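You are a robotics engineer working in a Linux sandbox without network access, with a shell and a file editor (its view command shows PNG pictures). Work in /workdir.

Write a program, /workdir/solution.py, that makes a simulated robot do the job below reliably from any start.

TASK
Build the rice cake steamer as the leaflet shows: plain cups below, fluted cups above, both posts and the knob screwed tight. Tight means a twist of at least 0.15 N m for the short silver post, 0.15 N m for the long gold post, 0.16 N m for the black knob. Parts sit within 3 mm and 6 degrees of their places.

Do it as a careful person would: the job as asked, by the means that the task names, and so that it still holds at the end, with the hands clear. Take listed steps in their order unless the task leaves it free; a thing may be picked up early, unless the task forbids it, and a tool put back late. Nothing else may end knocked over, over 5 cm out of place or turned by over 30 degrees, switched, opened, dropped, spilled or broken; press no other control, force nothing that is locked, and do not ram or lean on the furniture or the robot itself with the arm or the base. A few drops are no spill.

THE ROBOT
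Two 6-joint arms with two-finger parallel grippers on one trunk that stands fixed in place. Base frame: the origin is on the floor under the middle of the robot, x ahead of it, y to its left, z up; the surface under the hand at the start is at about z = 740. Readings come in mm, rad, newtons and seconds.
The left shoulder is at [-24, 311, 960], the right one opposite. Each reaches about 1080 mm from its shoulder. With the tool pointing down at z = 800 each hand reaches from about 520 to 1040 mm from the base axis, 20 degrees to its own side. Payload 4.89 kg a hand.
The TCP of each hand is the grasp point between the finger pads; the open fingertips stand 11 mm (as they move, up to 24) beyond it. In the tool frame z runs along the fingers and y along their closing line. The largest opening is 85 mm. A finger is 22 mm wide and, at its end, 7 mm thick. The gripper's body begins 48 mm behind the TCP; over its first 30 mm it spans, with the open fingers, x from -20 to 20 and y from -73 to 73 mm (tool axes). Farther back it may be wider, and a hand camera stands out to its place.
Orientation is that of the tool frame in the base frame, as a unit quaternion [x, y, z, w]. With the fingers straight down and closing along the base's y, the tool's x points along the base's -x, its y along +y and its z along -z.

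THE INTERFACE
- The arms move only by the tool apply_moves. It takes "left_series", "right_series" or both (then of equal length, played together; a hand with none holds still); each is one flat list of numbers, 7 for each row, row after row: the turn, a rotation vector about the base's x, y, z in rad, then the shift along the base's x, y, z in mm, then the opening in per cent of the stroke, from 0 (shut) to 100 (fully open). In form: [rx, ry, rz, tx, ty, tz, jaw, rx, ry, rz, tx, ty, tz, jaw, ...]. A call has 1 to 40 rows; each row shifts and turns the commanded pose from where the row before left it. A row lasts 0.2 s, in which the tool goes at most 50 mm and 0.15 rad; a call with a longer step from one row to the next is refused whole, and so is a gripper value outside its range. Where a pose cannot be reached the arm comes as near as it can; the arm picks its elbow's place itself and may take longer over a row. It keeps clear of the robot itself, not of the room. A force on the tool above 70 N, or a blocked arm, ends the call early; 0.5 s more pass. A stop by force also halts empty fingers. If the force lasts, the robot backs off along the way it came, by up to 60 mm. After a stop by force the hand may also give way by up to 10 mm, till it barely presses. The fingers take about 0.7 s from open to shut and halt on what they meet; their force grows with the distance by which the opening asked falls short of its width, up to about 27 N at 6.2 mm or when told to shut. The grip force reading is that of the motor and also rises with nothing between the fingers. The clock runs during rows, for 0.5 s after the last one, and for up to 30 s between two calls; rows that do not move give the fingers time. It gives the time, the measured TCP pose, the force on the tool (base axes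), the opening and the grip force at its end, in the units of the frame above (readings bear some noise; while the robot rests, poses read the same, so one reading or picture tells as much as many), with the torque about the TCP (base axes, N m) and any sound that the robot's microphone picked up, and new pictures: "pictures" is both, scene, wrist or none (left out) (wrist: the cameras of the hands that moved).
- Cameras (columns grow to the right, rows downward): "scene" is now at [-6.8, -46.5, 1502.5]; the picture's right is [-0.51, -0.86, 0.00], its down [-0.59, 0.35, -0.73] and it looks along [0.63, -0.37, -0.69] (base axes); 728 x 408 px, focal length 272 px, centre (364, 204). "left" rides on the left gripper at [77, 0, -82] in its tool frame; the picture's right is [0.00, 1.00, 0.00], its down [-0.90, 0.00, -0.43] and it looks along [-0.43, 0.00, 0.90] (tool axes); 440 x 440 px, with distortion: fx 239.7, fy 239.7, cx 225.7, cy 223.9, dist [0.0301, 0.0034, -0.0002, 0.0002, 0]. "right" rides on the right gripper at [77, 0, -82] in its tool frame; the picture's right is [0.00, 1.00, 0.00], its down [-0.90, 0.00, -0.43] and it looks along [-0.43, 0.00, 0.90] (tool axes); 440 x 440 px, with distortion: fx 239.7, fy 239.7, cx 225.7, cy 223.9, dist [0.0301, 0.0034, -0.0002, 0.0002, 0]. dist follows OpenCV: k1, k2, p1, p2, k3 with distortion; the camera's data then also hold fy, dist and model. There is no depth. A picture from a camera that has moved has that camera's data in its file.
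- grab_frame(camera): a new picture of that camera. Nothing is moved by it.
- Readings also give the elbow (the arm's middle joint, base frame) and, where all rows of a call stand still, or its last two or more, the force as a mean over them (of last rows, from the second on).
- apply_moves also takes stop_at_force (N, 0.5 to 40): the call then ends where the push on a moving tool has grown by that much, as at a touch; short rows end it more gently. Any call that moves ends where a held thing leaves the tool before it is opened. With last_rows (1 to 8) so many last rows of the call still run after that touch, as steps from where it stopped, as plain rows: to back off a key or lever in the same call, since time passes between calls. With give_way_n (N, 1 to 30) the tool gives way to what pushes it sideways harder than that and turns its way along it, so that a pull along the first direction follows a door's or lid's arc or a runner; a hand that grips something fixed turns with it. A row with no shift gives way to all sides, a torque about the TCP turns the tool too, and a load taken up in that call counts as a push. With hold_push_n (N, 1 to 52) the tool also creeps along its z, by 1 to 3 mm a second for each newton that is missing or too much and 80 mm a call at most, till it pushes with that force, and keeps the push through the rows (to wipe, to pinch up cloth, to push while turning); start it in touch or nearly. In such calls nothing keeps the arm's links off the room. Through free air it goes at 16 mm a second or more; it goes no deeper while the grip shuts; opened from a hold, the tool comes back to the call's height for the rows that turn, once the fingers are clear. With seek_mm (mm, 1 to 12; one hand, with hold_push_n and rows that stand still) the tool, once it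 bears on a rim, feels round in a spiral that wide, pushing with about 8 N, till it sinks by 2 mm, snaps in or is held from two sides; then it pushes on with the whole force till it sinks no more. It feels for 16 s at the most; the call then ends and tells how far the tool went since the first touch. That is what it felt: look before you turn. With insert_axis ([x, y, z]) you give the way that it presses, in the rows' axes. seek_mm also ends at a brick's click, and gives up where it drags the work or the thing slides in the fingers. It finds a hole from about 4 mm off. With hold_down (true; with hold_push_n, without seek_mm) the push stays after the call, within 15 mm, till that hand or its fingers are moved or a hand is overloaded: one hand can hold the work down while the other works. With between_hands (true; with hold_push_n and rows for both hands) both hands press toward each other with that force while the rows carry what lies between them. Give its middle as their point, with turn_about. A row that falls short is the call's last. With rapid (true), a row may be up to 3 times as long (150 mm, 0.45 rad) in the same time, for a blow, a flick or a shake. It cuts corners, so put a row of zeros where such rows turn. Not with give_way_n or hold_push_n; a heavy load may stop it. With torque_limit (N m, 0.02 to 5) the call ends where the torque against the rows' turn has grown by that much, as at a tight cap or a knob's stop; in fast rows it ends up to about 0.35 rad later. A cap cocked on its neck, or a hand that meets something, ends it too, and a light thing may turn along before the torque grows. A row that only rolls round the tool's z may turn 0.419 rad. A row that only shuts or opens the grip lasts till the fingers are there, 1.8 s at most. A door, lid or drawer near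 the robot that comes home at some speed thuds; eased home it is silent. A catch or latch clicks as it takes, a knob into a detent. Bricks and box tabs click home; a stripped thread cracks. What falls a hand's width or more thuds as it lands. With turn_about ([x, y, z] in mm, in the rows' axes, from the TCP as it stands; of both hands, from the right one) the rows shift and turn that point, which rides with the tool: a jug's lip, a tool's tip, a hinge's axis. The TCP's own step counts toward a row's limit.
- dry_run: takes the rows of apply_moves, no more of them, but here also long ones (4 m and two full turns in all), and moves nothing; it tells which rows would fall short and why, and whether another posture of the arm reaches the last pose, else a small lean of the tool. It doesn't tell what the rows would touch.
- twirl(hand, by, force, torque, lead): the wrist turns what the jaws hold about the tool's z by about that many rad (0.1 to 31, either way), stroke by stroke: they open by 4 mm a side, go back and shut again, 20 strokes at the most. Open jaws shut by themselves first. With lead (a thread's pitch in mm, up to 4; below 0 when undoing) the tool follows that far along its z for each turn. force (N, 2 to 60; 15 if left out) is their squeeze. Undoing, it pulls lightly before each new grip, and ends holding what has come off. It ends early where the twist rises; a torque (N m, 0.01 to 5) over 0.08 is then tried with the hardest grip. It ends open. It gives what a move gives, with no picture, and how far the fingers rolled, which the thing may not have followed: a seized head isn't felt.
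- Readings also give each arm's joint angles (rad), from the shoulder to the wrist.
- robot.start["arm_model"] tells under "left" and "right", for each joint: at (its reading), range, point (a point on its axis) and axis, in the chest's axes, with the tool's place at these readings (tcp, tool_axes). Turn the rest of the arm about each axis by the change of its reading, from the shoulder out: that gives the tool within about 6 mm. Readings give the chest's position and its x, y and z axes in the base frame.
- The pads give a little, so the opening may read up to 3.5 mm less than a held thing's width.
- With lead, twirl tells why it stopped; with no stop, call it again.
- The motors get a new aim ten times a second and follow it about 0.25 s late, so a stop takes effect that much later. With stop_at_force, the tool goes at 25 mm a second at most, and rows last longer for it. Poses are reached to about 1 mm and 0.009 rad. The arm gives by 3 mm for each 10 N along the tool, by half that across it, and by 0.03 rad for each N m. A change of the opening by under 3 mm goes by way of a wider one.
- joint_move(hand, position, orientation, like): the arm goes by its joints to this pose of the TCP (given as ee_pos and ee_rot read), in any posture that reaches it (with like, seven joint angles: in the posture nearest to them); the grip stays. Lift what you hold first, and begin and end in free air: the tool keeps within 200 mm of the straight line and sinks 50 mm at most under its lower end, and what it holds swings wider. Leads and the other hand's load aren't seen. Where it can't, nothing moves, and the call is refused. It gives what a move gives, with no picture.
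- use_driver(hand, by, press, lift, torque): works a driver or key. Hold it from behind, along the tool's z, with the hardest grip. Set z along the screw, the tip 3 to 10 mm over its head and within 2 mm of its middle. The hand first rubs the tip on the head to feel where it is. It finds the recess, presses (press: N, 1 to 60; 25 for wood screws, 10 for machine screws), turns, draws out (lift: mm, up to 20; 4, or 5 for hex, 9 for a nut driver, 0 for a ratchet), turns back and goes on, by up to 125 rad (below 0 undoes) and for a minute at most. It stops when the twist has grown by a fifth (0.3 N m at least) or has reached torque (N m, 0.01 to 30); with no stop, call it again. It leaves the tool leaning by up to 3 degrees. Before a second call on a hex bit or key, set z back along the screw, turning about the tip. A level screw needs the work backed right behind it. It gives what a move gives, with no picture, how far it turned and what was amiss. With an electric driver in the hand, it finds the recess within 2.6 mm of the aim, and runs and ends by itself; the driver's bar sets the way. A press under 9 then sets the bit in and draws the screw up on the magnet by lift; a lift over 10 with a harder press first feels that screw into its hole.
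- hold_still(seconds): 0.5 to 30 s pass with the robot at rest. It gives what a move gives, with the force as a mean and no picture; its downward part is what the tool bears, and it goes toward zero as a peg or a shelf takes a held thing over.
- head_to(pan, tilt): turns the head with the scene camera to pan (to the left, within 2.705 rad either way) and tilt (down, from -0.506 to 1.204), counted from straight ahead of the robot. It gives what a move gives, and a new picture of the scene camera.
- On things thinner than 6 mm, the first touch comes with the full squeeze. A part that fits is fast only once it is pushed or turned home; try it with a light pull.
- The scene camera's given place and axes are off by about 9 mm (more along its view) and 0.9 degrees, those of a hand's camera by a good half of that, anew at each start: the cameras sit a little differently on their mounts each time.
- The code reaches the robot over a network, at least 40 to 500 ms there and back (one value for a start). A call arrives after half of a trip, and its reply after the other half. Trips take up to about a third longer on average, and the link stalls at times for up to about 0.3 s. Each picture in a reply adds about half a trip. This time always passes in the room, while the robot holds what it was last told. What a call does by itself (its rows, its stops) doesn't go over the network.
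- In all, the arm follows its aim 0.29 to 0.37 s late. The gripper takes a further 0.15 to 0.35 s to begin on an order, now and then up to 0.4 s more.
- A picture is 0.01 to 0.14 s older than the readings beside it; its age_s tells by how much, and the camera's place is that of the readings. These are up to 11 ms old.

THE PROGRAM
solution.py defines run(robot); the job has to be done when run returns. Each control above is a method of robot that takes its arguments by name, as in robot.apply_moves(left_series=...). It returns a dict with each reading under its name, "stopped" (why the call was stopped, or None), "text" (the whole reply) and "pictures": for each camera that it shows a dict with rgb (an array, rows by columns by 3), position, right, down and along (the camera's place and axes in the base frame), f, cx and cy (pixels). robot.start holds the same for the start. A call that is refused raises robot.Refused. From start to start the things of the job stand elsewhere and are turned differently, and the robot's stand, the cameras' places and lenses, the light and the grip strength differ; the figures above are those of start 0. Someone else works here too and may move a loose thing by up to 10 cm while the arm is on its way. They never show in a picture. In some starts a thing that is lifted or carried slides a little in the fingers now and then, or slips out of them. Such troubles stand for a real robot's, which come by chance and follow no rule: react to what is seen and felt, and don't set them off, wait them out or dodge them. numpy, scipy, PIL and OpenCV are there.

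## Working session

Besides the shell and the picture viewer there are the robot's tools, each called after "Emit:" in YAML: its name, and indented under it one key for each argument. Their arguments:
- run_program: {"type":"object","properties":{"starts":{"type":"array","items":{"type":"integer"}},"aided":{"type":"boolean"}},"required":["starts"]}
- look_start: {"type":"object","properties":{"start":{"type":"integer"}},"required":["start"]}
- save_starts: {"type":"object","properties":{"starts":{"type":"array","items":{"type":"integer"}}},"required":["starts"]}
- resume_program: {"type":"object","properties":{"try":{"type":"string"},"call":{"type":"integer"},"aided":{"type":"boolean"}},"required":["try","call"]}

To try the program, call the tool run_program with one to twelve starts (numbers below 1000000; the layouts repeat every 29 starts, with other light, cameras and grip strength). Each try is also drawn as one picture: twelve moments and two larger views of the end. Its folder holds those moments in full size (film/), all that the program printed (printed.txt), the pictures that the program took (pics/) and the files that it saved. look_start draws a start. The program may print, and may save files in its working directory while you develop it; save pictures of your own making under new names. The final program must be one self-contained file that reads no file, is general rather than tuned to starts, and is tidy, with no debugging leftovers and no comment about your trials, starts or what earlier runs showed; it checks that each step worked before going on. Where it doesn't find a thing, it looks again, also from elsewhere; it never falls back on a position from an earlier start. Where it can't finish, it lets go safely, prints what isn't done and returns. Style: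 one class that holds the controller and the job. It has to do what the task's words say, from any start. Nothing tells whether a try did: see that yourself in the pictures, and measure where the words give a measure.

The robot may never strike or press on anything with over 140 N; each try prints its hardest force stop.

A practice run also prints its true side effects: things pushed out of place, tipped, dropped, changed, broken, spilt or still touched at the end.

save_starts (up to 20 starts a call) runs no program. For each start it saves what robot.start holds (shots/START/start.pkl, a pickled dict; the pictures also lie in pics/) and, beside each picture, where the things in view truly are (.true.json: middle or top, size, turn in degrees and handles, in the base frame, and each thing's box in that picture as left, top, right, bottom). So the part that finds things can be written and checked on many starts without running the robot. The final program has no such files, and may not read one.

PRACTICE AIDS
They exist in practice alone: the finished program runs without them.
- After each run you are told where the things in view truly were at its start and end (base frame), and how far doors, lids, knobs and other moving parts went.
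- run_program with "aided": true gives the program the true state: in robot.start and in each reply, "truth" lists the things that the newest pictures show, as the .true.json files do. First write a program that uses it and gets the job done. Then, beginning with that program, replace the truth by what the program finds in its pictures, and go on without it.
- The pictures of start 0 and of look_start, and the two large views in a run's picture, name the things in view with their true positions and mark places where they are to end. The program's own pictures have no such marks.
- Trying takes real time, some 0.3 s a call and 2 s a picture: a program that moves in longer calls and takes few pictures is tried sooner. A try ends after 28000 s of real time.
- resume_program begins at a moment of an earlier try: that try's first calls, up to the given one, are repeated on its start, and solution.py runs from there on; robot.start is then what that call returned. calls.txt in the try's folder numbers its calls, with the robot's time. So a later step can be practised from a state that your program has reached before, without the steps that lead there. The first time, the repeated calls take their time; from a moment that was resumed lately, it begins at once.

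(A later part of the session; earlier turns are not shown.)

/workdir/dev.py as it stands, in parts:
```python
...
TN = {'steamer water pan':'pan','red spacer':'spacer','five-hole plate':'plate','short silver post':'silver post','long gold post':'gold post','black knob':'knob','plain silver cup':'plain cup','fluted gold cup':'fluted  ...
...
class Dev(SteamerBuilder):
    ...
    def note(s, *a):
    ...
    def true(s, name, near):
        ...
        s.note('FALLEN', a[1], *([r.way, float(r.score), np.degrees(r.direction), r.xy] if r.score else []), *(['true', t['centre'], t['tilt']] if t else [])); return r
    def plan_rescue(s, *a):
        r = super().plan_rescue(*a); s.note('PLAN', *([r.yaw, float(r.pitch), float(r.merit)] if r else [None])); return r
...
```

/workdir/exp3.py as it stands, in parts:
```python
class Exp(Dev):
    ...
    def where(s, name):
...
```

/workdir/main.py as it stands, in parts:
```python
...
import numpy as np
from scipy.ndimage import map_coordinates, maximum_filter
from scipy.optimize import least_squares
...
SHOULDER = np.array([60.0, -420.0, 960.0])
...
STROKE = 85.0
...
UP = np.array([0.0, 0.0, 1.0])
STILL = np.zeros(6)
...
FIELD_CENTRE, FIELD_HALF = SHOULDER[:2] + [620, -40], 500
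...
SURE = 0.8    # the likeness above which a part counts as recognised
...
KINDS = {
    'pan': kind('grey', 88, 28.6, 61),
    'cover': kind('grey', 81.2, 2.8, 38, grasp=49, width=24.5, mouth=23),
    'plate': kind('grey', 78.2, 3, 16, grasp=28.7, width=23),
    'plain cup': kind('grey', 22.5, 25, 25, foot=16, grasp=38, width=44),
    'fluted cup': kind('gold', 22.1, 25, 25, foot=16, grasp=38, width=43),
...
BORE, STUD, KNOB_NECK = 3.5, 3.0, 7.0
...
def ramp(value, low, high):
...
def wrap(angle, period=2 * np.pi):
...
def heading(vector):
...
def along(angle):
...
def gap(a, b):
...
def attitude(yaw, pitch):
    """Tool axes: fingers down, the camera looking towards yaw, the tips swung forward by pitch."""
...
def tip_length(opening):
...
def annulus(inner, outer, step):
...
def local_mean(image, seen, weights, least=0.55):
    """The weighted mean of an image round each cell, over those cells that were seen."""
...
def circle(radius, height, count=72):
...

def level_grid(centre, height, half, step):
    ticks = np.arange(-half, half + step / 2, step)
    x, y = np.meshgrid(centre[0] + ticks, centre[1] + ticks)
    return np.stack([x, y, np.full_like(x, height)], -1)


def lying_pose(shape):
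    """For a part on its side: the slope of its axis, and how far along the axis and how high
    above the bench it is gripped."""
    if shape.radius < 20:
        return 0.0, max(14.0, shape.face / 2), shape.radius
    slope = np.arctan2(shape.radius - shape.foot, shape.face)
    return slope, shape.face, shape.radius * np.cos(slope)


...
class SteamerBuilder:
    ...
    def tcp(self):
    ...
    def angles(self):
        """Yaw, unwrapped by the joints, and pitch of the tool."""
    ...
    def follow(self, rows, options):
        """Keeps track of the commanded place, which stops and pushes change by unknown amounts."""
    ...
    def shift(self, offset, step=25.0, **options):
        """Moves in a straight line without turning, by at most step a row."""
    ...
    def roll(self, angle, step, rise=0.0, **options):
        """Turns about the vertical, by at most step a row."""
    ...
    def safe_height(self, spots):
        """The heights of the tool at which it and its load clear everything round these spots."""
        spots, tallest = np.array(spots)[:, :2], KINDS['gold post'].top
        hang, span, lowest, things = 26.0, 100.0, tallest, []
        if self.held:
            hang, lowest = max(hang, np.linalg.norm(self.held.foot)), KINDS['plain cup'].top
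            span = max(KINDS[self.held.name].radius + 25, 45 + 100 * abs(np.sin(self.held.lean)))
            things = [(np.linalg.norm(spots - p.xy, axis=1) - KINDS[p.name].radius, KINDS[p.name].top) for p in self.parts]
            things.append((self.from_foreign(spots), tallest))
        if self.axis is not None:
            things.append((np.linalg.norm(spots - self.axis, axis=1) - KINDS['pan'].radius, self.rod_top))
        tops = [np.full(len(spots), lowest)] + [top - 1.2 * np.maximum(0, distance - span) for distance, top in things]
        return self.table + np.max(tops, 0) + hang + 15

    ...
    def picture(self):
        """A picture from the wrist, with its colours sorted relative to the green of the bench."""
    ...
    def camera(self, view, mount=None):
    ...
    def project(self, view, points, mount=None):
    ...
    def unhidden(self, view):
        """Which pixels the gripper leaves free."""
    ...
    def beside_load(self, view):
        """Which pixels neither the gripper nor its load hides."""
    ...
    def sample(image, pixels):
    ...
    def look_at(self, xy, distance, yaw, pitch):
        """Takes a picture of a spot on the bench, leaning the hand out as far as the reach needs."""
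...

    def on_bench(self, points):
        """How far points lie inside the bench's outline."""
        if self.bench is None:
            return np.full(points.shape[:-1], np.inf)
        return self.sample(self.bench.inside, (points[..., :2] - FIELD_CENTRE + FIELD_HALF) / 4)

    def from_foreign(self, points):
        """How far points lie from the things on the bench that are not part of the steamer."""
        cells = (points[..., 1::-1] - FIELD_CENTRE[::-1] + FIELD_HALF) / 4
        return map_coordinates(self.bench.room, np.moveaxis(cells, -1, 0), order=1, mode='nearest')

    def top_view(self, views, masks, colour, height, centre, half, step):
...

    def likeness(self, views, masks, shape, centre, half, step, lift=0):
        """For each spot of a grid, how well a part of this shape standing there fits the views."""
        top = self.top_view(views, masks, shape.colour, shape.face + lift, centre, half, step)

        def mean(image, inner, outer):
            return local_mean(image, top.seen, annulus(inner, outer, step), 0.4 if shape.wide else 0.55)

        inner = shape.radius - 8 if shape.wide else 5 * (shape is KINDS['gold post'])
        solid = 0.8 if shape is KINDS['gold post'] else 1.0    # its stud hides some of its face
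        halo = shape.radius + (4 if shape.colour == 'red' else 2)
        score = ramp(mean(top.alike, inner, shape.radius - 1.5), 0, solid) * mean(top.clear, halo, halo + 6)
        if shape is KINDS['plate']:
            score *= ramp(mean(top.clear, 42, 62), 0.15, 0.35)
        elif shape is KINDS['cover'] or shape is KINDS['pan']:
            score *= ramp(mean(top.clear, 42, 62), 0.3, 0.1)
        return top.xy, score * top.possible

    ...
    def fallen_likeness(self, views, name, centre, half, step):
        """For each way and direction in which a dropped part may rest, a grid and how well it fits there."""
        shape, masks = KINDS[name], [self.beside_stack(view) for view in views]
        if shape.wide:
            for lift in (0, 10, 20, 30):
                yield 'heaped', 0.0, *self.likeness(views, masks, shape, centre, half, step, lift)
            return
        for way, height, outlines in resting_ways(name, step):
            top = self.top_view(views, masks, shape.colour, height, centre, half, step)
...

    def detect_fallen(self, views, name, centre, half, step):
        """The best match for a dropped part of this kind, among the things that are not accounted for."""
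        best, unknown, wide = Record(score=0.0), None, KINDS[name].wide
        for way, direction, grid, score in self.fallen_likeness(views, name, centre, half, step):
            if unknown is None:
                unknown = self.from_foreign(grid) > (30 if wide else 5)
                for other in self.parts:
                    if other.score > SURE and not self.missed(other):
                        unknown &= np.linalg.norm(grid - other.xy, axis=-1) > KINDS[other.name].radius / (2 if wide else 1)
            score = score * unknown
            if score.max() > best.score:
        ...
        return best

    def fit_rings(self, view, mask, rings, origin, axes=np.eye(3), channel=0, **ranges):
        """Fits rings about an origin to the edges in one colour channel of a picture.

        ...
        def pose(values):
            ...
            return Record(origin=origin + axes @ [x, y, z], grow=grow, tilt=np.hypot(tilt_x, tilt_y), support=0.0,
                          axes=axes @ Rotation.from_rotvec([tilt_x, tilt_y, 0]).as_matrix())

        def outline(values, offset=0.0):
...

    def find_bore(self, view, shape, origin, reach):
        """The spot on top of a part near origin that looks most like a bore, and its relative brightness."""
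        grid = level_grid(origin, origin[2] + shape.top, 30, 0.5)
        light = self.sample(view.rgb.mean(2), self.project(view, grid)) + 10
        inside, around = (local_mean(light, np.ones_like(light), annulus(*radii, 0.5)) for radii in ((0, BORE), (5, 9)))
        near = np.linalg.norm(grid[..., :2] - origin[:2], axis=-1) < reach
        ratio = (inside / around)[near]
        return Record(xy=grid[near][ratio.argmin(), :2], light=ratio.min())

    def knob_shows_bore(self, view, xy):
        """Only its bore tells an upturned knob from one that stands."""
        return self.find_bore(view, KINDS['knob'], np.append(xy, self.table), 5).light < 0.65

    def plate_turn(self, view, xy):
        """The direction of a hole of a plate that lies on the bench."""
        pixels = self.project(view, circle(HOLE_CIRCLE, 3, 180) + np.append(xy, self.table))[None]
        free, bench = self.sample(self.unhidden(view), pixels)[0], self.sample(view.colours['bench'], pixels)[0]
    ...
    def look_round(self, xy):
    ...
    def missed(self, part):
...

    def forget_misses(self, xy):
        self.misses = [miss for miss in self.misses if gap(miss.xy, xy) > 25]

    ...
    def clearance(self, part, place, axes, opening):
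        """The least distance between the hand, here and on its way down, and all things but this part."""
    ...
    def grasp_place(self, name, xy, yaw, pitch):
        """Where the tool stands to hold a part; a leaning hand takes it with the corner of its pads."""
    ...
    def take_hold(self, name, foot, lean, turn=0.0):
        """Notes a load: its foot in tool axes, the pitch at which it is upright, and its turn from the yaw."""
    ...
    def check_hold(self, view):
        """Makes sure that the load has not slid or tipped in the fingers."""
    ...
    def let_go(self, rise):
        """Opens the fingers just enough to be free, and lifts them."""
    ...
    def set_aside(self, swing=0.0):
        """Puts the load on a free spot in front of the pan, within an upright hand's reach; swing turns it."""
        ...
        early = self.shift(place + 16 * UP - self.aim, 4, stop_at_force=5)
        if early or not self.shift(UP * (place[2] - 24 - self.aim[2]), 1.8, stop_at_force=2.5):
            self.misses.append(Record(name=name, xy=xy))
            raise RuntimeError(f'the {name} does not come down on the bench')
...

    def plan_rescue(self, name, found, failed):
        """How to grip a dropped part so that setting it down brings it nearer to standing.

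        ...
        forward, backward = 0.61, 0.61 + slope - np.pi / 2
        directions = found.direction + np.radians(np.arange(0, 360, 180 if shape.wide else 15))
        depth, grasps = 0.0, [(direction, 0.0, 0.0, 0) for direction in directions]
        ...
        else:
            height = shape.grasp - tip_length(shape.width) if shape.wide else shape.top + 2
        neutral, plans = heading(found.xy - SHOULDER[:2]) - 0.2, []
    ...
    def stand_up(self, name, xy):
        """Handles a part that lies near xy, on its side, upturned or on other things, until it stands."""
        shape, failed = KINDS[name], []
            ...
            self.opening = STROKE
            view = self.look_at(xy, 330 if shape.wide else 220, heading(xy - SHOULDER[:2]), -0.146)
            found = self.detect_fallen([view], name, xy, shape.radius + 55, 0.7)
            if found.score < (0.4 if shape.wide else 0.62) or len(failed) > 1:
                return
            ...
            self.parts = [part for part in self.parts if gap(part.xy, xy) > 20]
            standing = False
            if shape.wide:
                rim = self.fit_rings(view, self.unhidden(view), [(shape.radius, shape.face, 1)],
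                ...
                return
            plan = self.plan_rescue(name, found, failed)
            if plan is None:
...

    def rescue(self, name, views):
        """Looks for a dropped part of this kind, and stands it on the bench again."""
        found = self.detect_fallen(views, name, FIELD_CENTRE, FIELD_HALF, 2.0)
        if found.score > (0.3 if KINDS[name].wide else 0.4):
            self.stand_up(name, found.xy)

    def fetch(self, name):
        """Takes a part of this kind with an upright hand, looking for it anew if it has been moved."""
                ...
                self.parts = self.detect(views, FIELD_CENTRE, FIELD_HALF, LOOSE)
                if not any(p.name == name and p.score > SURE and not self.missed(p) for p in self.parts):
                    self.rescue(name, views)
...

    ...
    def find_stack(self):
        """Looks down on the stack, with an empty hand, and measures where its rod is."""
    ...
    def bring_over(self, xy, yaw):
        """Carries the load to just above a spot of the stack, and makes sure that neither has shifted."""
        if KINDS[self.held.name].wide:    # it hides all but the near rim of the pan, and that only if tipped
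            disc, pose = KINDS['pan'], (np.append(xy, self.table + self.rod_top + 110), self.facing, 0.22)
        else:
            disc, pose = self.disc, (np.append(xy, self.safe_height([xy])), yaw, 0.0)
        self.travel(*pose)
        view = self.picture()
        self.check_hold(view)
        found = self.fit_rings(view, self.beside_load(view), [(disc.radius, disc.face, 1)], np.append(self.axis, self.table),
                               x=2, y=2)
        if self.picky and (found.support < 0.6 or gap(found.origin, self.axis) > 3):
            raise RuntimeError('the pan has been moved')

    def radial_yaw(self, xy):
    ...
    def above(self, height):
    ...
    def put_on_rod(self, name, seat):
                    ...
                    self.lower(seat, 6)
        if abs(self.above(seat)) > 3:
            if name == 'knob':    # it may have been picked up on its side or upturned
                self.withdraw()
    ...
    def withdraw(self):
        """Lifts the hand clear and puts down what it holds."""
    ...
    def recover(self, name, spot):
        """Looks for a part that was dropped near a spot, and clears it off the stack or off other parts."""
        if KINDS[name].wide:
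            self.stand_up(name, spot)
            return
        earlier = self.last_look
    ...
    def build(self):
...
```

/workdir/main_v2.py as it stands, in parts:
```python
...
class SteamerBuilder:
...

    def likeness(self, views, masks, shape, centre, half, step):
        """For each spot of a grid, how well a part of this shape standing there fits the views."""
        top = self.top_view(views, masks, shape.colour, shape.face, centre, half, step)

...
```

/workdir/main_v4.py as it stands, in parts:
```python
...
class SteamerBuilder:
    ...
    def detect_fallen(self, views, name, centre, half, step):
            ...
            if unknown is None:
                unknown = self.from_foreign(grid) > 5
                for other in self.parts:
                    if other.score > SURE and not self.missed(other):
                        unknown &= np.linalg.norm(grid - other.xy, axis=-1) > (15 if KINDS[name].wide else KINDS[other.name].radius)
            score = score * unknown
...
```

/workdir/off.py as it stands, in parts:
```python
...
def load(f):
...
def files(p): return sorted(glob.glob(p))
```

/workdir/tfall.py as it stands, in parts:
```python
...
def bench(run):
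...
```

```bash
cd /workdir && cp main.py main_v7.py && python - <<'E'
s=open('main.py').read()
def rep(a,b):
    global s
    assert s.count(a)==1,(s.count(a),a)
    s=s.replace(a,b)
rep("from scipy.ndimage import map_coordinates, maximum_filter","from scipy.ndimage import distance_transform_edt, map_coordinates, maximum_filter")
rep('''def level_grid(centre''','''def tilted(tilts):
    """The axes of things that are tilted by rotation vectors given by their x and y."""
    return Rotation.from_rotvec(np.insert(tilts, 2, 0, axis=-1)).as_matrix()


def level_grid(centre''')
rep("axes=axes @ Rotation.from_rotvec([tilt_x, tilt_y, 0]).as_matrix())","axes=axes @ tilted([tilt_x, tilt_y]))")
rep('''            hang, lowest = max(hang, np.linalg.norm(self.held.foot)), KINDS['plain cup'].top
            span = max(KINDS[self.held.name].radius + 25, 45 + 100 * abs(np.sin(self.held.lean)))
''','''            radius, lowest = KINDS[self.held.name].radius, KINDS['plain cup'].top
            hang = max(hang, np.linalg.norm(self.held.foot) + radius * abs(np.sin(self.angles[1] - self.held.lean)))
            span = max(radius + 25, 45 + 100 * abs(np.sin(self.held.lean)))
''')
rep("def likeness(self, views, masks, shape, centre, half, step, lift=0):","def likeness(self, views, masks, shape, centre, half, step):")
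rep("shape.face + lift, centre","shape.face, centre")
rep('''        if shape.wide:
            for lift in (0, 10, 20, 30):
                yield 'heaped', 0.0, *self.likeness(views, masks, shape, centre, half, step, lift)
            return
''','')
rep('''For each way and direction in which a dropped part may rest, a grid and how well it fits there.''','''For each way and direction in which a small part may rest, a grid and how well it fits there.''')
rep('''        """The best match for a dropped part of this kind, among the things that are not accounted for."""
        best, unknown, wide = Record(score=0.0), None, KINDS[name].wide
''','''        """The best match for a dropped small part, among the things that are not accounted for."""
        best, unknown = Record(score=0.0), None
''')
rep('''                unknown = self.from_foreign(grid) > (30 if wide else 5)
                for other in self.parts:
                    if other.score > SURE and not self.missed(other):
                        unknown &= np.linalg.norm(grid - other.xy, axis=-1) > KINDS[other.name].radius / (2 if wide else 1)
''','''                unknown = self.from_foreign(grid) > 5
                for other in filter(self.trusted, self.parts):
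                    unknown &= np.linalg.norm(grid - other.xy, axis=-1) > KINDS[other.name].radius
''')
rep('''    def forget_misses(self, xy):''','''    def trusted(self, part):
        return part.score > SURE and not self.missed(part)

    def forget_misses(self, xy):''')
rep("if not any(p.name == name and p.score > SURE and not self.missed(p) for p in self.parts):","if not any(p.name == name and self.trusted(p) for p in self.parts):")
rep('''    def fit_rings(self, view''','''    def trace_edges(self, view):
        """For each pixel the distance and direction of the nearest lone edge that is not a known rim."""
        light = 100 * np.log(cv2.GaussianBlur(view.rgb, (0, 0), 1.0) + 15)
        dx, dy = (cv2.Sobel(light, cv2.CV_32F, *order) for order in ((1, 0), (0, 1)))
        free = np.pad(self.unhidden(view)[1:-1, 1:-1], 1)
        edges = cv2.Canny(dx.astype(np.int16), dy.astype(np.int16), 14, 28, L2gradient=True) * free
        edges *= cv2.blur(edges, (15, 15)) < 50
        discs = [('pan', self.axis, KINDS['pan'].face)] + [('plate', self.axis, height) for height in self.tiers]
        discs += [(p.name, p.xy, KINDS[p.name].face) for p in self.parts if KINDS[p.name].wide and self.trusted(p)]
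        for name, xy, height in discs:
            rim = self.project(view, circle(KINDS[name].radius, height) + np.append(xy, self.table))
            cv2.polylines(edges, [np.round(rim).astype(np.int32)], True, 0, 4)
        distance, nearest = distance_transform_edt(edges == 0, return_indices=True)
        across = np.angle(np.sum((dx + 1j * dy) ** 2, -1)) / 2
        return Record(view=view, free=free, distance=distance, across=across[tuple(nearest)])

    def guess_discs(self, edges, radius, random, count=200000):
        """Random poses (x, y, z, tilt_x, tilt_y) of a disc whose rim runs along an edge at one point."""
        rows, columns = random.choice(np.argwhere(edges.distance == edges.distance.min()), count).T
        lens, axes = self.camera(edges.view)
        flat = (np.c_[columns, rows] - edges.view.centre) / edges.view.focal
        rays, across = np.c_[flat, np.ones(count)] @ axes.T, along(edges.across[rows, columns]).T
        points = lens + rays * ((self.table + 200 * random.random(count) ** 2 - lens[2]) / rays[:, 2])[:, None]
        tilts = (1.3 * random.random(count) * along(2 * np.pi * random.random(count))).T
        normals = tilted(tilts)[..., 2]
        inward = np.cross(normals, np.cross(normals, np.c_[across, -np.sum(across * flat, 1)] @ axes.T))
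        inward *= (radius * random.choice([-1, 1], count) / np.linalg.norm(inward, axis=1))[:, None]
        return np.c_[points + inward, tilts]

    def disc_support(self, traces, poses, radius, slack):
        """For each pose of a grey disc, how much of its rim lies within slack pixels of an edge."""
        axes, support, seen = tilted(poses[:, 3:]), 0.0, 0.0
        rims = poses[:, None, :3] + circle(radius, 0, 24) @ axes.transpose(0, 2, 1)
        for edges in traces:
            sight = self.camera(edges.view)[0] - poses[:, :3]
            facing = ramp(np.sum(sight * axes[..., 2], 1) / np.linalg.norm(sight, axis=1), 0.1, 0.5)
            pixels = self.project(edges.view, rims)
            way = np.roll(pixels, 1, 1) - np.roll(pixels, -1, 1)
            cells = tuple(np.clip(np.round(pixels[..., ::-1]).astype(int), 0, np.subtract(edges.free.shape, 1)).T)
            astray = np.abs(np.cos(np.arctan2(way[..., 1], way[..., 0]).T - edges.across[cells]))
            met = edges.free[cells] * ramp(edges.distance[cells], slack, 0.5) * ramp(astray, 0.4, 0.2)
            grey = self.sample(edges.view.colours['grey'], 0.35 * pixels + 0.65 * pixels.mean(1, keepdims=True))
            support += facing * grey.mean(1) * met.mean(0)
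            seen += facing * edges.free[cells].mean(0)
        return support / (seen + 0.5)

    def detect_disc(self, views, name):
        """The best match for a dropped wide part, however it leans: the fittest of many guesses, bred on."""
        shape, random = KINDS[name], np.random.default_rng(0)
        traces = [self.trace_edges(view) for view in views]
        poses = np.vstack([self.guess_discs(edges, shape.radius, random) for edges in traces])
        for keep, slack in ((2000, 7), (600, 6), (300, 5), (200, 4), (100, 3), (50, 2.5), (50, 2), (20, 2), (1, 2)):
            low = poses[:, 2] - self.table - shape.radius * np.sin(np.hypot(*poses[:, 3:].T))
            over_stack = np.linalg.norm(poses[:, :2] - self.axis, axis=1) < KINDS['pan'].radius
            borne = (low > -4) & (low < np.where(over_stack, self.rod_top + 10, 30))
            poses = poses[borne & (self.from_foreign(poses) > 15) & (self.on_bench(poses) > 0)]
            if not len(poses):
                return Record(score=0.0)
            score = np.concatenate([self.disc_support(traces, batch, shape.radius, slack)
                                    for batch in np.array_split(poses, len(poses) // 8000 + 1)])
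            best = poses[np.argsort(-score)[:keep]]
            spread = random.random((8000, 1)) * (slack - 1.5) * [1, 1, 2, 0.015, 0.015]
            poses = np.vstack([best, random.normal(np.resize(best, spread.shape), spread)])
        normal = tilted(best[0, 3:])[:, 2]
        return Record(score=score.max(), xy=best[0, :2], foot=best[0, :3] - shape.face * normal,
                      tilt=np.hypot(*best[0, 3:]), downhill=heading(normal))

    def fit_rings(self, view''')
rep('''    def on_bench(self, points):
        """How far points lie inside the bench's outline."""
        if self.bench is None:
            return np.full(points.shape[:-1], np.inf)
        return self.sample(self.bench.inside, (points[..., :2] - FIELD_CENTRE + FIELD_HALF) / 4)

    def from_foreign(self, points):
        """How far points lie from the things on the bench that are not part of the steamer."""
        cells = (points[..., 1::-1] - FIELD_CENTRE[::-1] + FIELD_HALF) / 4
        return map_coordinates(self.bench.room, np.moveaxis(cells, -1, 0), order=1, mode='nearest')
''','''    def on_bench(self, points):
        """How far points lie inside the bench's outline."""
        if self.bench is None:
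            return np.full(points.shape[:-1], np.inf)
        return map_coordinates(self.bench.inside, field_cells(points), order=1)

    def from_foreign(self, points):
        """How far points lie from the things on the bench that are not part of the steamer."""
        return map_coordinates(self.bench.room, field_cells(points), order=1, mode='nearest')
''')
rep('''def lying_pose(shape):''','''def field_cells(points):
    """The rows and columns of points in the map of the bench."""
    return np.moveaxis(points[..., 1::-1] - FIELD_CENTRE[::-1] + FIELD_HALF, -1, 0) / 4


def lying_pose(shape):''')
rep('''    def find_bore(self, view, shape, origin, reach):
        """The spot on top of a part near origin that looks most like a bore, and its relative brightness."""
        grid = level_grid(origin, origin[2] + shape.top, 30, 0.5)
        light = self.sample(view.rgb.mean(2), self.project(view, grid)) + 10
        inside, around = (local_mean(light, np.ones_like(light), annulus(*radii, 0.5)) for radii in ((0, BORE), (5, 9)))
        near = np.linalg.norm(grid[..., :2] - origin[:2], axis=-1) < reach
        ratio = (inside / around)[near]
        return Record(xy=grid[near][ratio.argmin(), :2], light=ratio.min())

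    def knob_shows_bore(self, view, xy):
        """Only its bore tells an upturned knob from one that stands."""
        return self.find_bore(view, KINDS['knob'], np.append(xy, self.table), 5).light < 0.65
''','''    def knob_shows_bore(self, view, xy):
        """Only its bore tells an upturned knob from one that stands."""
        grid = level_grid(xy, self.table + KINDS['knob'].top, 30, 0.5)
        light = self.sample(view.rgb.mean(2), self.project(view, grid)) + 10
        inside, around = (local_mean(light, np.ones_like(light), annulus(*radii, 0.5)) for radii in ((0, BORE), (5, 9)))
        return (inside / around)[np.linalg.norm(grid[..., :2] - xy, axis=-1) < 5].min() < 0.65
''')
rep('''        if early or not self.shift(UP * (place[2] - 24 - self.aim[2]), 1.8, stop_at_force=2.5):
''','''        down = not self.picky if early else self.shift(UP * (place[2] - 24 - self.aim[2]), 1.8, stop_at_force=2.5)
        if not down:
''')
rep("How to grip a dropped part so that","How to grip a small part so that")
rep("np.arange(0, 360, 180 if shape.wide else 15)","np.arange(0, 360, 15)")
rep("height = shape.grasp - tip_length(shape.width) if shape.wide else shape.top + 2","height = shape.top + 2")
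rep('''Handles a part that lies near xy''','''Handles a small part that lies near xy''')
rep("330 if shape.wide else 220","220")
rep("found.score < (0.4 if shape.wide else 0.62)","found.score < 0.62")
a=s.index("            standing = False\n"); b=s.index("            plan = self.plan_rescue(name, found, failed)")
s=s[:a]+'''            if name == 'knob' and found.way == 'upturned' and self.picky and not self.missed(found):
                if not self.knob_shows_bore(view, xy):
                    self.parts.append(Record(name=name, xy=xy, score=1.0))
                    return
'''+s[b:]
rep('''    def rescue(self, name, views):
        """Looks for a dropped part of this kind, and stands it on the bench again."""
        found = self.detect_fallen(views, name, FIELD_CENTRE, FIELD_HALF, 2.0)
        if found.score > (0.3 if KINDS[name].wide else 0.4):
            self.stand_up(name, found.xy)
''','''    def grip_hub(self, name, found):
        """Grips a tilted wide part across its hub, with an upright hand; tells whether it is held."""
        shape, plans = KINDS[name], []
        neutral, slope = heading(found.xy - SHOULDER[:2]) - 0.2, np.sin(found.tilt)
        for direction, lean in ((found.downhill + np.pi, -found.tilt), (found.downhill, found.tilt)):
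            yaw = neutral + np.clip(wrap(direction - neutral), -2.8, 2.8)
            deeper = [np.sign(lean) * 5 * slope, 0, 1]    # the pads reach past the middle of a steep hub
            foot = attitude(0, lean).T @ (self.table * UP - self.grasp_place(name, [0, 0], 0, lean) - deeper)
            place = found.foot - attitude(yaw, 0) @ foot
            merit = min(self.clearance(None, place, attitude(yaw, 0), shape.width + 20), 8) - 2 * abs(yaw - neutral)
            if lean < 0.55:    # else the camera would meet the part
                plans.append((merit, place, yaw, lean, foot))
        _, place, yaw, lean, foot = max(plans, key=lambda plan: plan[0])
        self.opening = shape.width + 20
        over = max(self.safe_height([place])[0], place[2] + shape.radius * slope + 30)
        self.travel(np.append(place[:2], over), yaw, 0.0)
        if abs(self.close_at(place, shape.width) - shape.width) > 7:
            self.let_go(shape.radius * slope + 30)
            return False
        lean = max(lean, -0.96)    # the hand can lean no further, so the part may come down on its rim
        sag = 10 + shape.radius * np.sin(found.tilt - abs(lean))
        self.take_hold(name, foot - attitude(0, lean).T @ UP * sag, lean)
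        return True

    def lay_flat(self, name, xy):
        """Handles a wide part that was dropped near xy until it lies flat on the bench."""
        for _ in range(4):
            self.opening = STROKE
            radial = heading(xy - SHOULDER[:2])
            views = [self.look_at(xy, 400, radial + turn, pitch) for turn, pitch in ((1.3, 0.3), (0, 0.1), (-1.3, 0.3))]
            found = self.detect_disc(views, name)
            if found.score < 0.22:
                return
            aslant, xy = gap(found.xy, xy) > 120, found.xy
            if found.tilt < 0.05 and found.foot[2] < self.table + 4:
                self.look_round(xy)
                return
            self.parts = [part for part in self.parts if part.name != name or gap(part.xy, xy) > 30]
            if not aslant and self.grip_hub(name, found):
                self.misses.append(Record(name=name, xy=xy))
                self.shift(UP * 20, 4)
                self.set_aside()
                return

    def rescue(self, name, views):
        """Looks for a dropped part of this kind, and stands it on the bench again."""
        if KINDS[name].wide:
            found = self.detect_disc(views, name)
            if found.score > 0.18:
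                self.lay_flat(name, found.xy)
        else:
            found = self.detect_fallen(views, name, FIELD_CENTRE, FIELD_HALF, 2.0)
            if found.score > 0.4:
                self.stand_up(name, found.xy)
''')
rep('''        """Carries the load to just above a spot of the stack, and makes sure that neither has shifted."""
        if KINDS[self.held.name].wide:    # it hides all but the near rim of the pan, and that only if tipped
            disc, pose = KINDS['pan'], (np.append(xy, self.table + self.rod_top + 110), self.facing, 0.22)
        else:
            disc, pose = self.disc, (np.append(xy, self.safe_height([xy])), yaw, 0.0)
        self.travel(*pose)
        view = self.picture()
        self.check_hold(view)
        found = self.fit_rings(view, self.beside_load(view), [(disc.radius, disc.face, 1)], np.append(self.axis, self.table),
                               x=2, y=2)
        if self.picky and (found.support < 0.6 or gap(found.origin, self.axis) > 3):
            raise RuntimeError('the pan has been moved')
''','''        """Carries the load to just above a spot of the stack, and makes sure that neither has shifted."""
        self.travel(np.append(xy, self.safe_height([xy])), yaw, 0.0)
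        view = self.picture()
        self.check_hold(view)
        if self.picky and not KINDS[self.held.name].wide:    # a wide part hides the stack, and has to feel for it
            found = self.fit_rings(view, self.beside_load(view), [(self.disc.radius, self.disc.face, 1)],
                                   np.append(self.axis, self.table), x=2, y=2)
            if found.support < 0.6 or gap(found.origin, self.axis) > 3:
                raise RuntimeError('the pan has been moved')
''')
rep("        if abs(self.above(seat)) > 3:\n","        if not -2.3 < self.above(seat) < 3:\n")
rep('''        if KINDS[name].wide:
            self.stand_up(name, spot)
''','''        if KINDS[name].wide:
            self.lay_flat(name, spot)
''')
open('main.py','w').write(s)

s=open('dev.py').read()
rep("    def plan_rescue(s, *a):",'''    def detect_disc(s, views, name):
        r = super().detect_disc(views, name); sh = KINDS[name]
        if r.score:
            c = r.foot + sh.top / 2 * np.append(np.sin(r.tilt) * along(r.downhill), np.cos(r.tilt)); t = s.true(name, c)
            s.note('DISC', name, float(r.score), c, 'tilt', np.degrees(r.tilt), 'dir', np.degrees(r.downhill), *(['true', t['centre'], t['tilt']] if t else []))
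        return r
    def grip_hub(s, *a):
        r = super().grip_hub(*a); s.note('HUB', r, s.state['right_width']); return r
    def plan_rescue(s, *a):''')
open('dev.py','w').write(s)
E
cat > exp7.py <<'E'

class Exp(Dev):
    """Drops each wide part a few times on its way over the stack."""
    todo = None; fresh = False
    def slide_on(s, name, seat):
        s.rng = np.random.default_rng(int(abs(s.axis[0]) * 100 + seat))
        for k in range(3 if KINDS[name].wide else 0):
            s.picky = True; s.note('ROUND', name, k)
            try:
                s.find_stack(); s.fetch(name); s.fresh = True; s.limit = s.rng.uniform(0, 130) + 3
                s.bring_over(s.axis, s.facing)
            except RuntimeError as e:
                s.fresh = False; spot, lost, s.lost = s.tcp[:2], s.lost, None
                try:
                    s.withdraw()
                    if lost: s.recover(lost, spot)
                except RuntimeError as e2: s.note('TROUBLE', e2); s.withdraw()
            else: s.fresh = False; s.withdraw()
        super().slide_on(name, seat)
    def play(s, rows, **k):
        if not s.fresh or not s.held or len(rows) < 7: return super().play(rows, **k)
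        path = s.aim + np.cumsum(np.array(rows)[:, 3:], 0); inside = np.flatnonzero(np.linalg.norm(path[:, :2] - s.axis, axis=1) < s.limit)
        if not len(inside): return super().play(rows, **k)
        n = max(0, inside[0] - 1); rows = [*rows, *[STILL] * 5]
        s.fresh = False; jaw = 100 * (s.held.width + 7) / STROKE; name = s.held.name
        s.state = s.robot.apply_moves(right_series=[float(v) for i, r in enumerate(rows[:n + 5]) for v in (*r, jaw if i >= n else 0)])
        s.follow(rows[:n + 5], {}); s.robot.hold_still(seconds=1.5); s.picture()
        w = [(*map(int, t['centre']), round(t['tilt']), 'R', int(gap(t['centre'], s.axis))) for t in s.robot.truth if TN.get(t['name']) == name]
        s.note('DROPPED', name, f'row {n}/{len(rows)} R', gap(path[n], s.axis), 'now', [x for x in w if x[3] > 4 or x[5] < 200])
        return super().play([STILL])
def run(robot):
    d = Exp(robot)
    try: d.build(); d.find_stack()
    except Exception: print(traceback.format_exc()[-900:])
E
cat main.py dev.py exp7.py > solution.py; python - <<'E'
from off import *
import time
g=lambda *ns:[files(f'runs/032_start21/v0{n}*')[0] for n in ns]
for fs in (g(459,469,465),g(463,465,467,469,471,473)):
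    L=[load(f) for f in fs]; b=L[-1][0]; b.bench.room=b.bench.room.astype(np.float32); t=time.time()
    f=b.detect_disc([v for _,v in L],'cover'); print(f,time.time()-t)
# geometry check of grip_hub
class Stop(Exception): pass
def travel(p,y,pi): print('over',p,y,pi)
def close_at(p,w):
    ax=attitude(yaw[0],0); print('place',p); return 24.5
yaw=[0]
def travel(p,y,pi): yaw[0]=y; print('over',p,y,pi)
b.travel=travel; b.close_at=close_at
b.grip_hub('cover',f); print(b.held)
n=np.append(np.sin(f.tilt)*along(f.downhill),np.cos(f.tilt)); print('hub base',f.foot+23*n,'hub top',f.foot+38*n)
E
```

```text
namespace(score=np.float64(0.41005004735417877), xy=array([ 753.59, -520.69]), foot=array([ 754.62, -518.53,  810.22]), tilt=np.float64(1.0241825972216272), downhill=-2.014519559061058) 5.385638236999512
namespace(score=np.float64(0.32144440591141843), xy=array([ 753.52, -520.74]), foot=array([ 754.54, -518.58,  810.03]), tilt=np.float64(1.022607226908043), downhill=-2.014313354010099) 11.094206094741821
over [ 739.34 -550.57  951.09] 1.127279299579694 0.0
place [ 739.34 -550.57  843.94]
namespace(name='cover', foot=array([-47.77,   0.  ,  42.56]), lean=-0.96, turn=0.0, width=24.5)
hub base [ 746.12 -536.31  822.02] hub top [ 740.62 -547.88  829.83]
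```

```bash
cd /workdir && cat main.py dev.py exp7.py | cmp - solution.py && python -c "import solution; print('ok')" && wc -l main.py && ls runs | tail -3 && grep -n "def detect_disc\|def grip_hub\|def lay_flat\|find_bore" main.py
```

```text
ok
1458 main.py
032_start46
032_start48
032_start51
579:    def detect_disc(self, views, name):
1049:    def grip_hub(self, name, found):
1073:    def lay_flat(self, name, xy):
```

Emit:
run_program:
  starts: [21,2,9]
  aided: true

```text
start 21: the program ran to its end; ended at 1822 s after 785 calls; force stops 0; side effects: none; picture: runs/033_start21/film.png
truly, at the start (base frame, mm): steamer water pan middle [776.0, -461.0, 770.0], turned -132.0 degrees; red spacer middle [528.0, -431.0, 752.0], turned -53.0 degrees; five-hole plate middle [946.0, -330.0, 748.0], turned -136.0 degrees; plain silver cup middle [606.0, -343.0, 753.0], turned 25.0 degrees; plain silver cup middle [636.0, -265.0, 753.0], turned 20.0 degrees; plain silver cup middle [472.0, -456.0, 753.0], turned 152.0 degrees; plain silver cup middle [466.0, -578.0, 753.0], turned 147.0 degrees; plain silver cup middle [338.0, -606.0, 753.0], turned 83.0 degrees; five-hole plate middle [873.0, -105.0, 748.0], turned -33.0 degrees; fluted gold cup middle [818.0, -287.0, 753.0], turned 122.0 degrees; fluted gold cup middle [587.0, -469.0, 753.0], turned -61.0 degrees; fluted gold cup middle [421.0, -738.0, 753.0], turned -170.0 degrees; fluted gold cup middle [542.0, -523.0, 753.0], turned -137.0 degrees; fluted gold cup middle [511.0, -772.0, 753.0], turned 142.0 degrees; cone drip cover middle [621.0, -637.0, 759.0], turned 135.0 degrees; short silver post middle [793.0, -224.0, 771.0], turned 42.0 degrees
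truly, at the end (base frame, mm): steamer water pan middle [779.0, -464.0, 770.0], turned -136.0 degrees; five-hole plate middle [779.0, -465.0, 780.0], turned -143.0 degrees; plain silver cup middle [750.0, -507.0, 773.0], turned 115.0 degrees; plain silver cup middle [730.0, -450.0, 773.0], turned 43.0 degrees; plain silver cup middle [778.0, -413.0, 773.0], turned 91.0 degrees; five-hole plate middle [780.0, -464.0, 830.0], turned -69.0 degrees; fluted gold cup middle [752.0, -507.0, 823.0], turned 27.0 degrees; fluted gold cup middle [730.0, -450.0, 824.0], turned 161.0 degrees; cone drip cover middle [779.0, -464.0, 879.0], turned 24.0 degrees; long gold post middle [779.0, -464.0, 874.0], turned 158.0 degrees; black knob middle [779.0, -464.0, 910.0], turned -99.0 degrees; leaflet middle [942.0, -611.0, 873.0], turned -135.0 degrees
truly, parts that move: mailer left inner wall turns from 90 (shut) to 0 (open) degrees: -0 at the start, -0 to -0 on the way, -0 at the end
The steamer is built.

start 2: the program ran to its end; ended at 1656 s after 727 calls; force stops 0; side effects: none; picture: runs/033_start2/film.png
truly, at the start (base frame, mm): steamer water pan middle [767.0, -534.0, 770.0], turned -135.0 degrees; red spacer middle [825.0, -368.0, 752.0], turned -131.0 degrees; five-hole plate middle [933.0, -417.0, 748.0], turned -135.0 degrees; plain silver cup middle [575.0, -432.0, 753.0], turned -99.0 degrees; plain silver cup middle [655.0, -403.0, 753.0], turned -58.0 degrees; plain silver cup middle [485.0, -649.0, 753.0], turned 39.0 degrees; plain silver cup middle [565.0, -852.0, 753.0], turned 171.0 degrees; plain silver cup middle [546.0, -569.0, 753.0], turned 126.0 degrees; five-hole plate middle [884.0, -226.0, 748.0], turned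 -110.0 degrees; fluted gold cup middle [617.0, -491.0, 753.0], turned 142.0 degrees; fluted gold cup middle [427.0, -725.0, 753.0], turned 75.0 degrees; fluted gold cup middle [484.0, -501.0, 753.0], turned 135.0 degrees; fluted gold cup middle [446.0, -590.0, 753.0], turned -123.0 degrees; fluted gold cup middle [326.0, -671.0, 753.0], turned 84.0 degrees; cone drip cover middle [626.0, -704.0, 759.0], turned 135.0 degrees; short silver post middle [783.0, -340.0, 771.0], turned 15.0 degrees
truly, at the end (base frame, mm): steamer water pan middle [768.0, -537.0, 770.0], turned -138.0 degrees; five-hole plate middle [768.0, -537.0, 830.0], turned 77.0 degrees; plain silver cup middle [738.0, -580.0, 775.0], turned 161.0 degrees; plain silver cup middle [765.0, -485.0, 773.0], turned -118.0 degrees; plain silver cup middle [717.0, -522.0, 773.0], turned -166.0 degrees; five-hole plate middle [767.0, -537.0, 780.0], turned -70.0 degrees; fluted gold cup middle [718.0, -525.0, 824.0], turned 107.0 degrees; fluted gold cup middle [763.0, -485.0, 825.0], turned 84.0 degrees; cone drip cover middle [768.0, -537.0, 879.0], turned 2.0 degrees; long gold post middle [768.0, -537.0, 874.0], turned -155.0 degrees; black knob middle [768.0, -537.0, 910.0], turned -139.0 degrees; leaflet middle [927.0, -698.0, 873.0], turned -135.0 degrees
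The steamer is built.

start 9: the program ran to its end; ended at 2057 s after 903 calls; force stops 0; side effects: none; picture: runs/033_start9/film.png
truly, at the start (base frame, mm): steamer water pan middle [750.0, -502.0, 770.0], turned -134.0 degrees; red spacer middle [1016.0, -309.0, 752.0], turned -64.0 degrees; five-hole plate middle [891.0, -374.0, 748.0], turned -138.0 degrees; plain silver cup middle [565.0, -382.0, 753.0], turned -102.0 degrees; plain silver cup middle [466.0, -430.0, 753.0], turned 149.0 degrees; plain silver cup middle [464.0, -592.0, 753.0], turned 131.0 degrees; plain silver cup middle [424.0, -521.0, 753.0], turned -46.0 degrees; plain silver cup middle [404.0, -655.0, 753.0], turned 170.0 degrees; five-hole plate middle [820.0, -180.0, 748.0], turned 127.0 degrees; fluted gold cup middle [613.0, -447.0, 753.0], turned 134.0 degrees; fluted gold cup middle [623.0, -297.0, 753.0], turned -28.0 degrees; fluted gold cup middle [497.0, -724.0, 753.0], turned -88.0 degrees; fluted gold cup middle [538.0, -538.0, 753.0], turned -45.0 degrees; fluted gold cup middle [332.0, -736.0, 753.0], turned -151.0 degrees; cone drip cover middle [607.0, -647.0, 759.0], turned -136.0 degrees; short silver post middle [656.0, -362.0, 771.0], turned 120.0 degrees
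truly, at the end (base frame, mm): steamer water pan middle [753.0, -494.0, 770.0], turned -138.0 degrees; five-hole plate middle [754.0, -495.0, 780.0], turned -148.0 degrees; plain silver cup middle [720.0, -535.0, 775.0], turned -19.0 degrees; plain silver cup middle [757.0, -444.0, 773.0], turned 56.0 degrees; plain silver cup middle [705.0, -475.0, 773.0], turned -142.0 degrees; five-hole plate middle [753.0, -494.0, 830.0], turned 71.0 degrees; fluted gold cup middle [721.0, -535.0, 823.0], turned 53.0 degrees; fluted gold cup middle [754.0, -442.0, 825.0], turned -135.0 degrees; fluted gold cup middle [704.0, -477.0, 823.0], turned -139.0 degrees; cone drip cover middle [754.0, -494.0, 879.0], turned -124.0 degrees; short silver post middle [753.0, -494.0, 819.0], turned 92.0 degrees; long gold post middle [753.0, -494.0, 874.0], turned 21.0 degrees; black knob middle [753.0, -494.0, 910.0], turned -49.0 degrees; leaflet middle [892.0, -659.0, 873.0], turned -135.0 degrees
truly, parts that move: mailer left lid wing turns from 90 (shut) to 0 (open) degrees: 0 at the start, 0 to 0 on the way, 0 at the end; mailer left back ear turns from 90 (shut) to 0 (open) degrees: 0 at the start, 0 to 0 on the way, 0 at the end
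Setback: the plain cup does not go into its hole.
The steamer is built.
```

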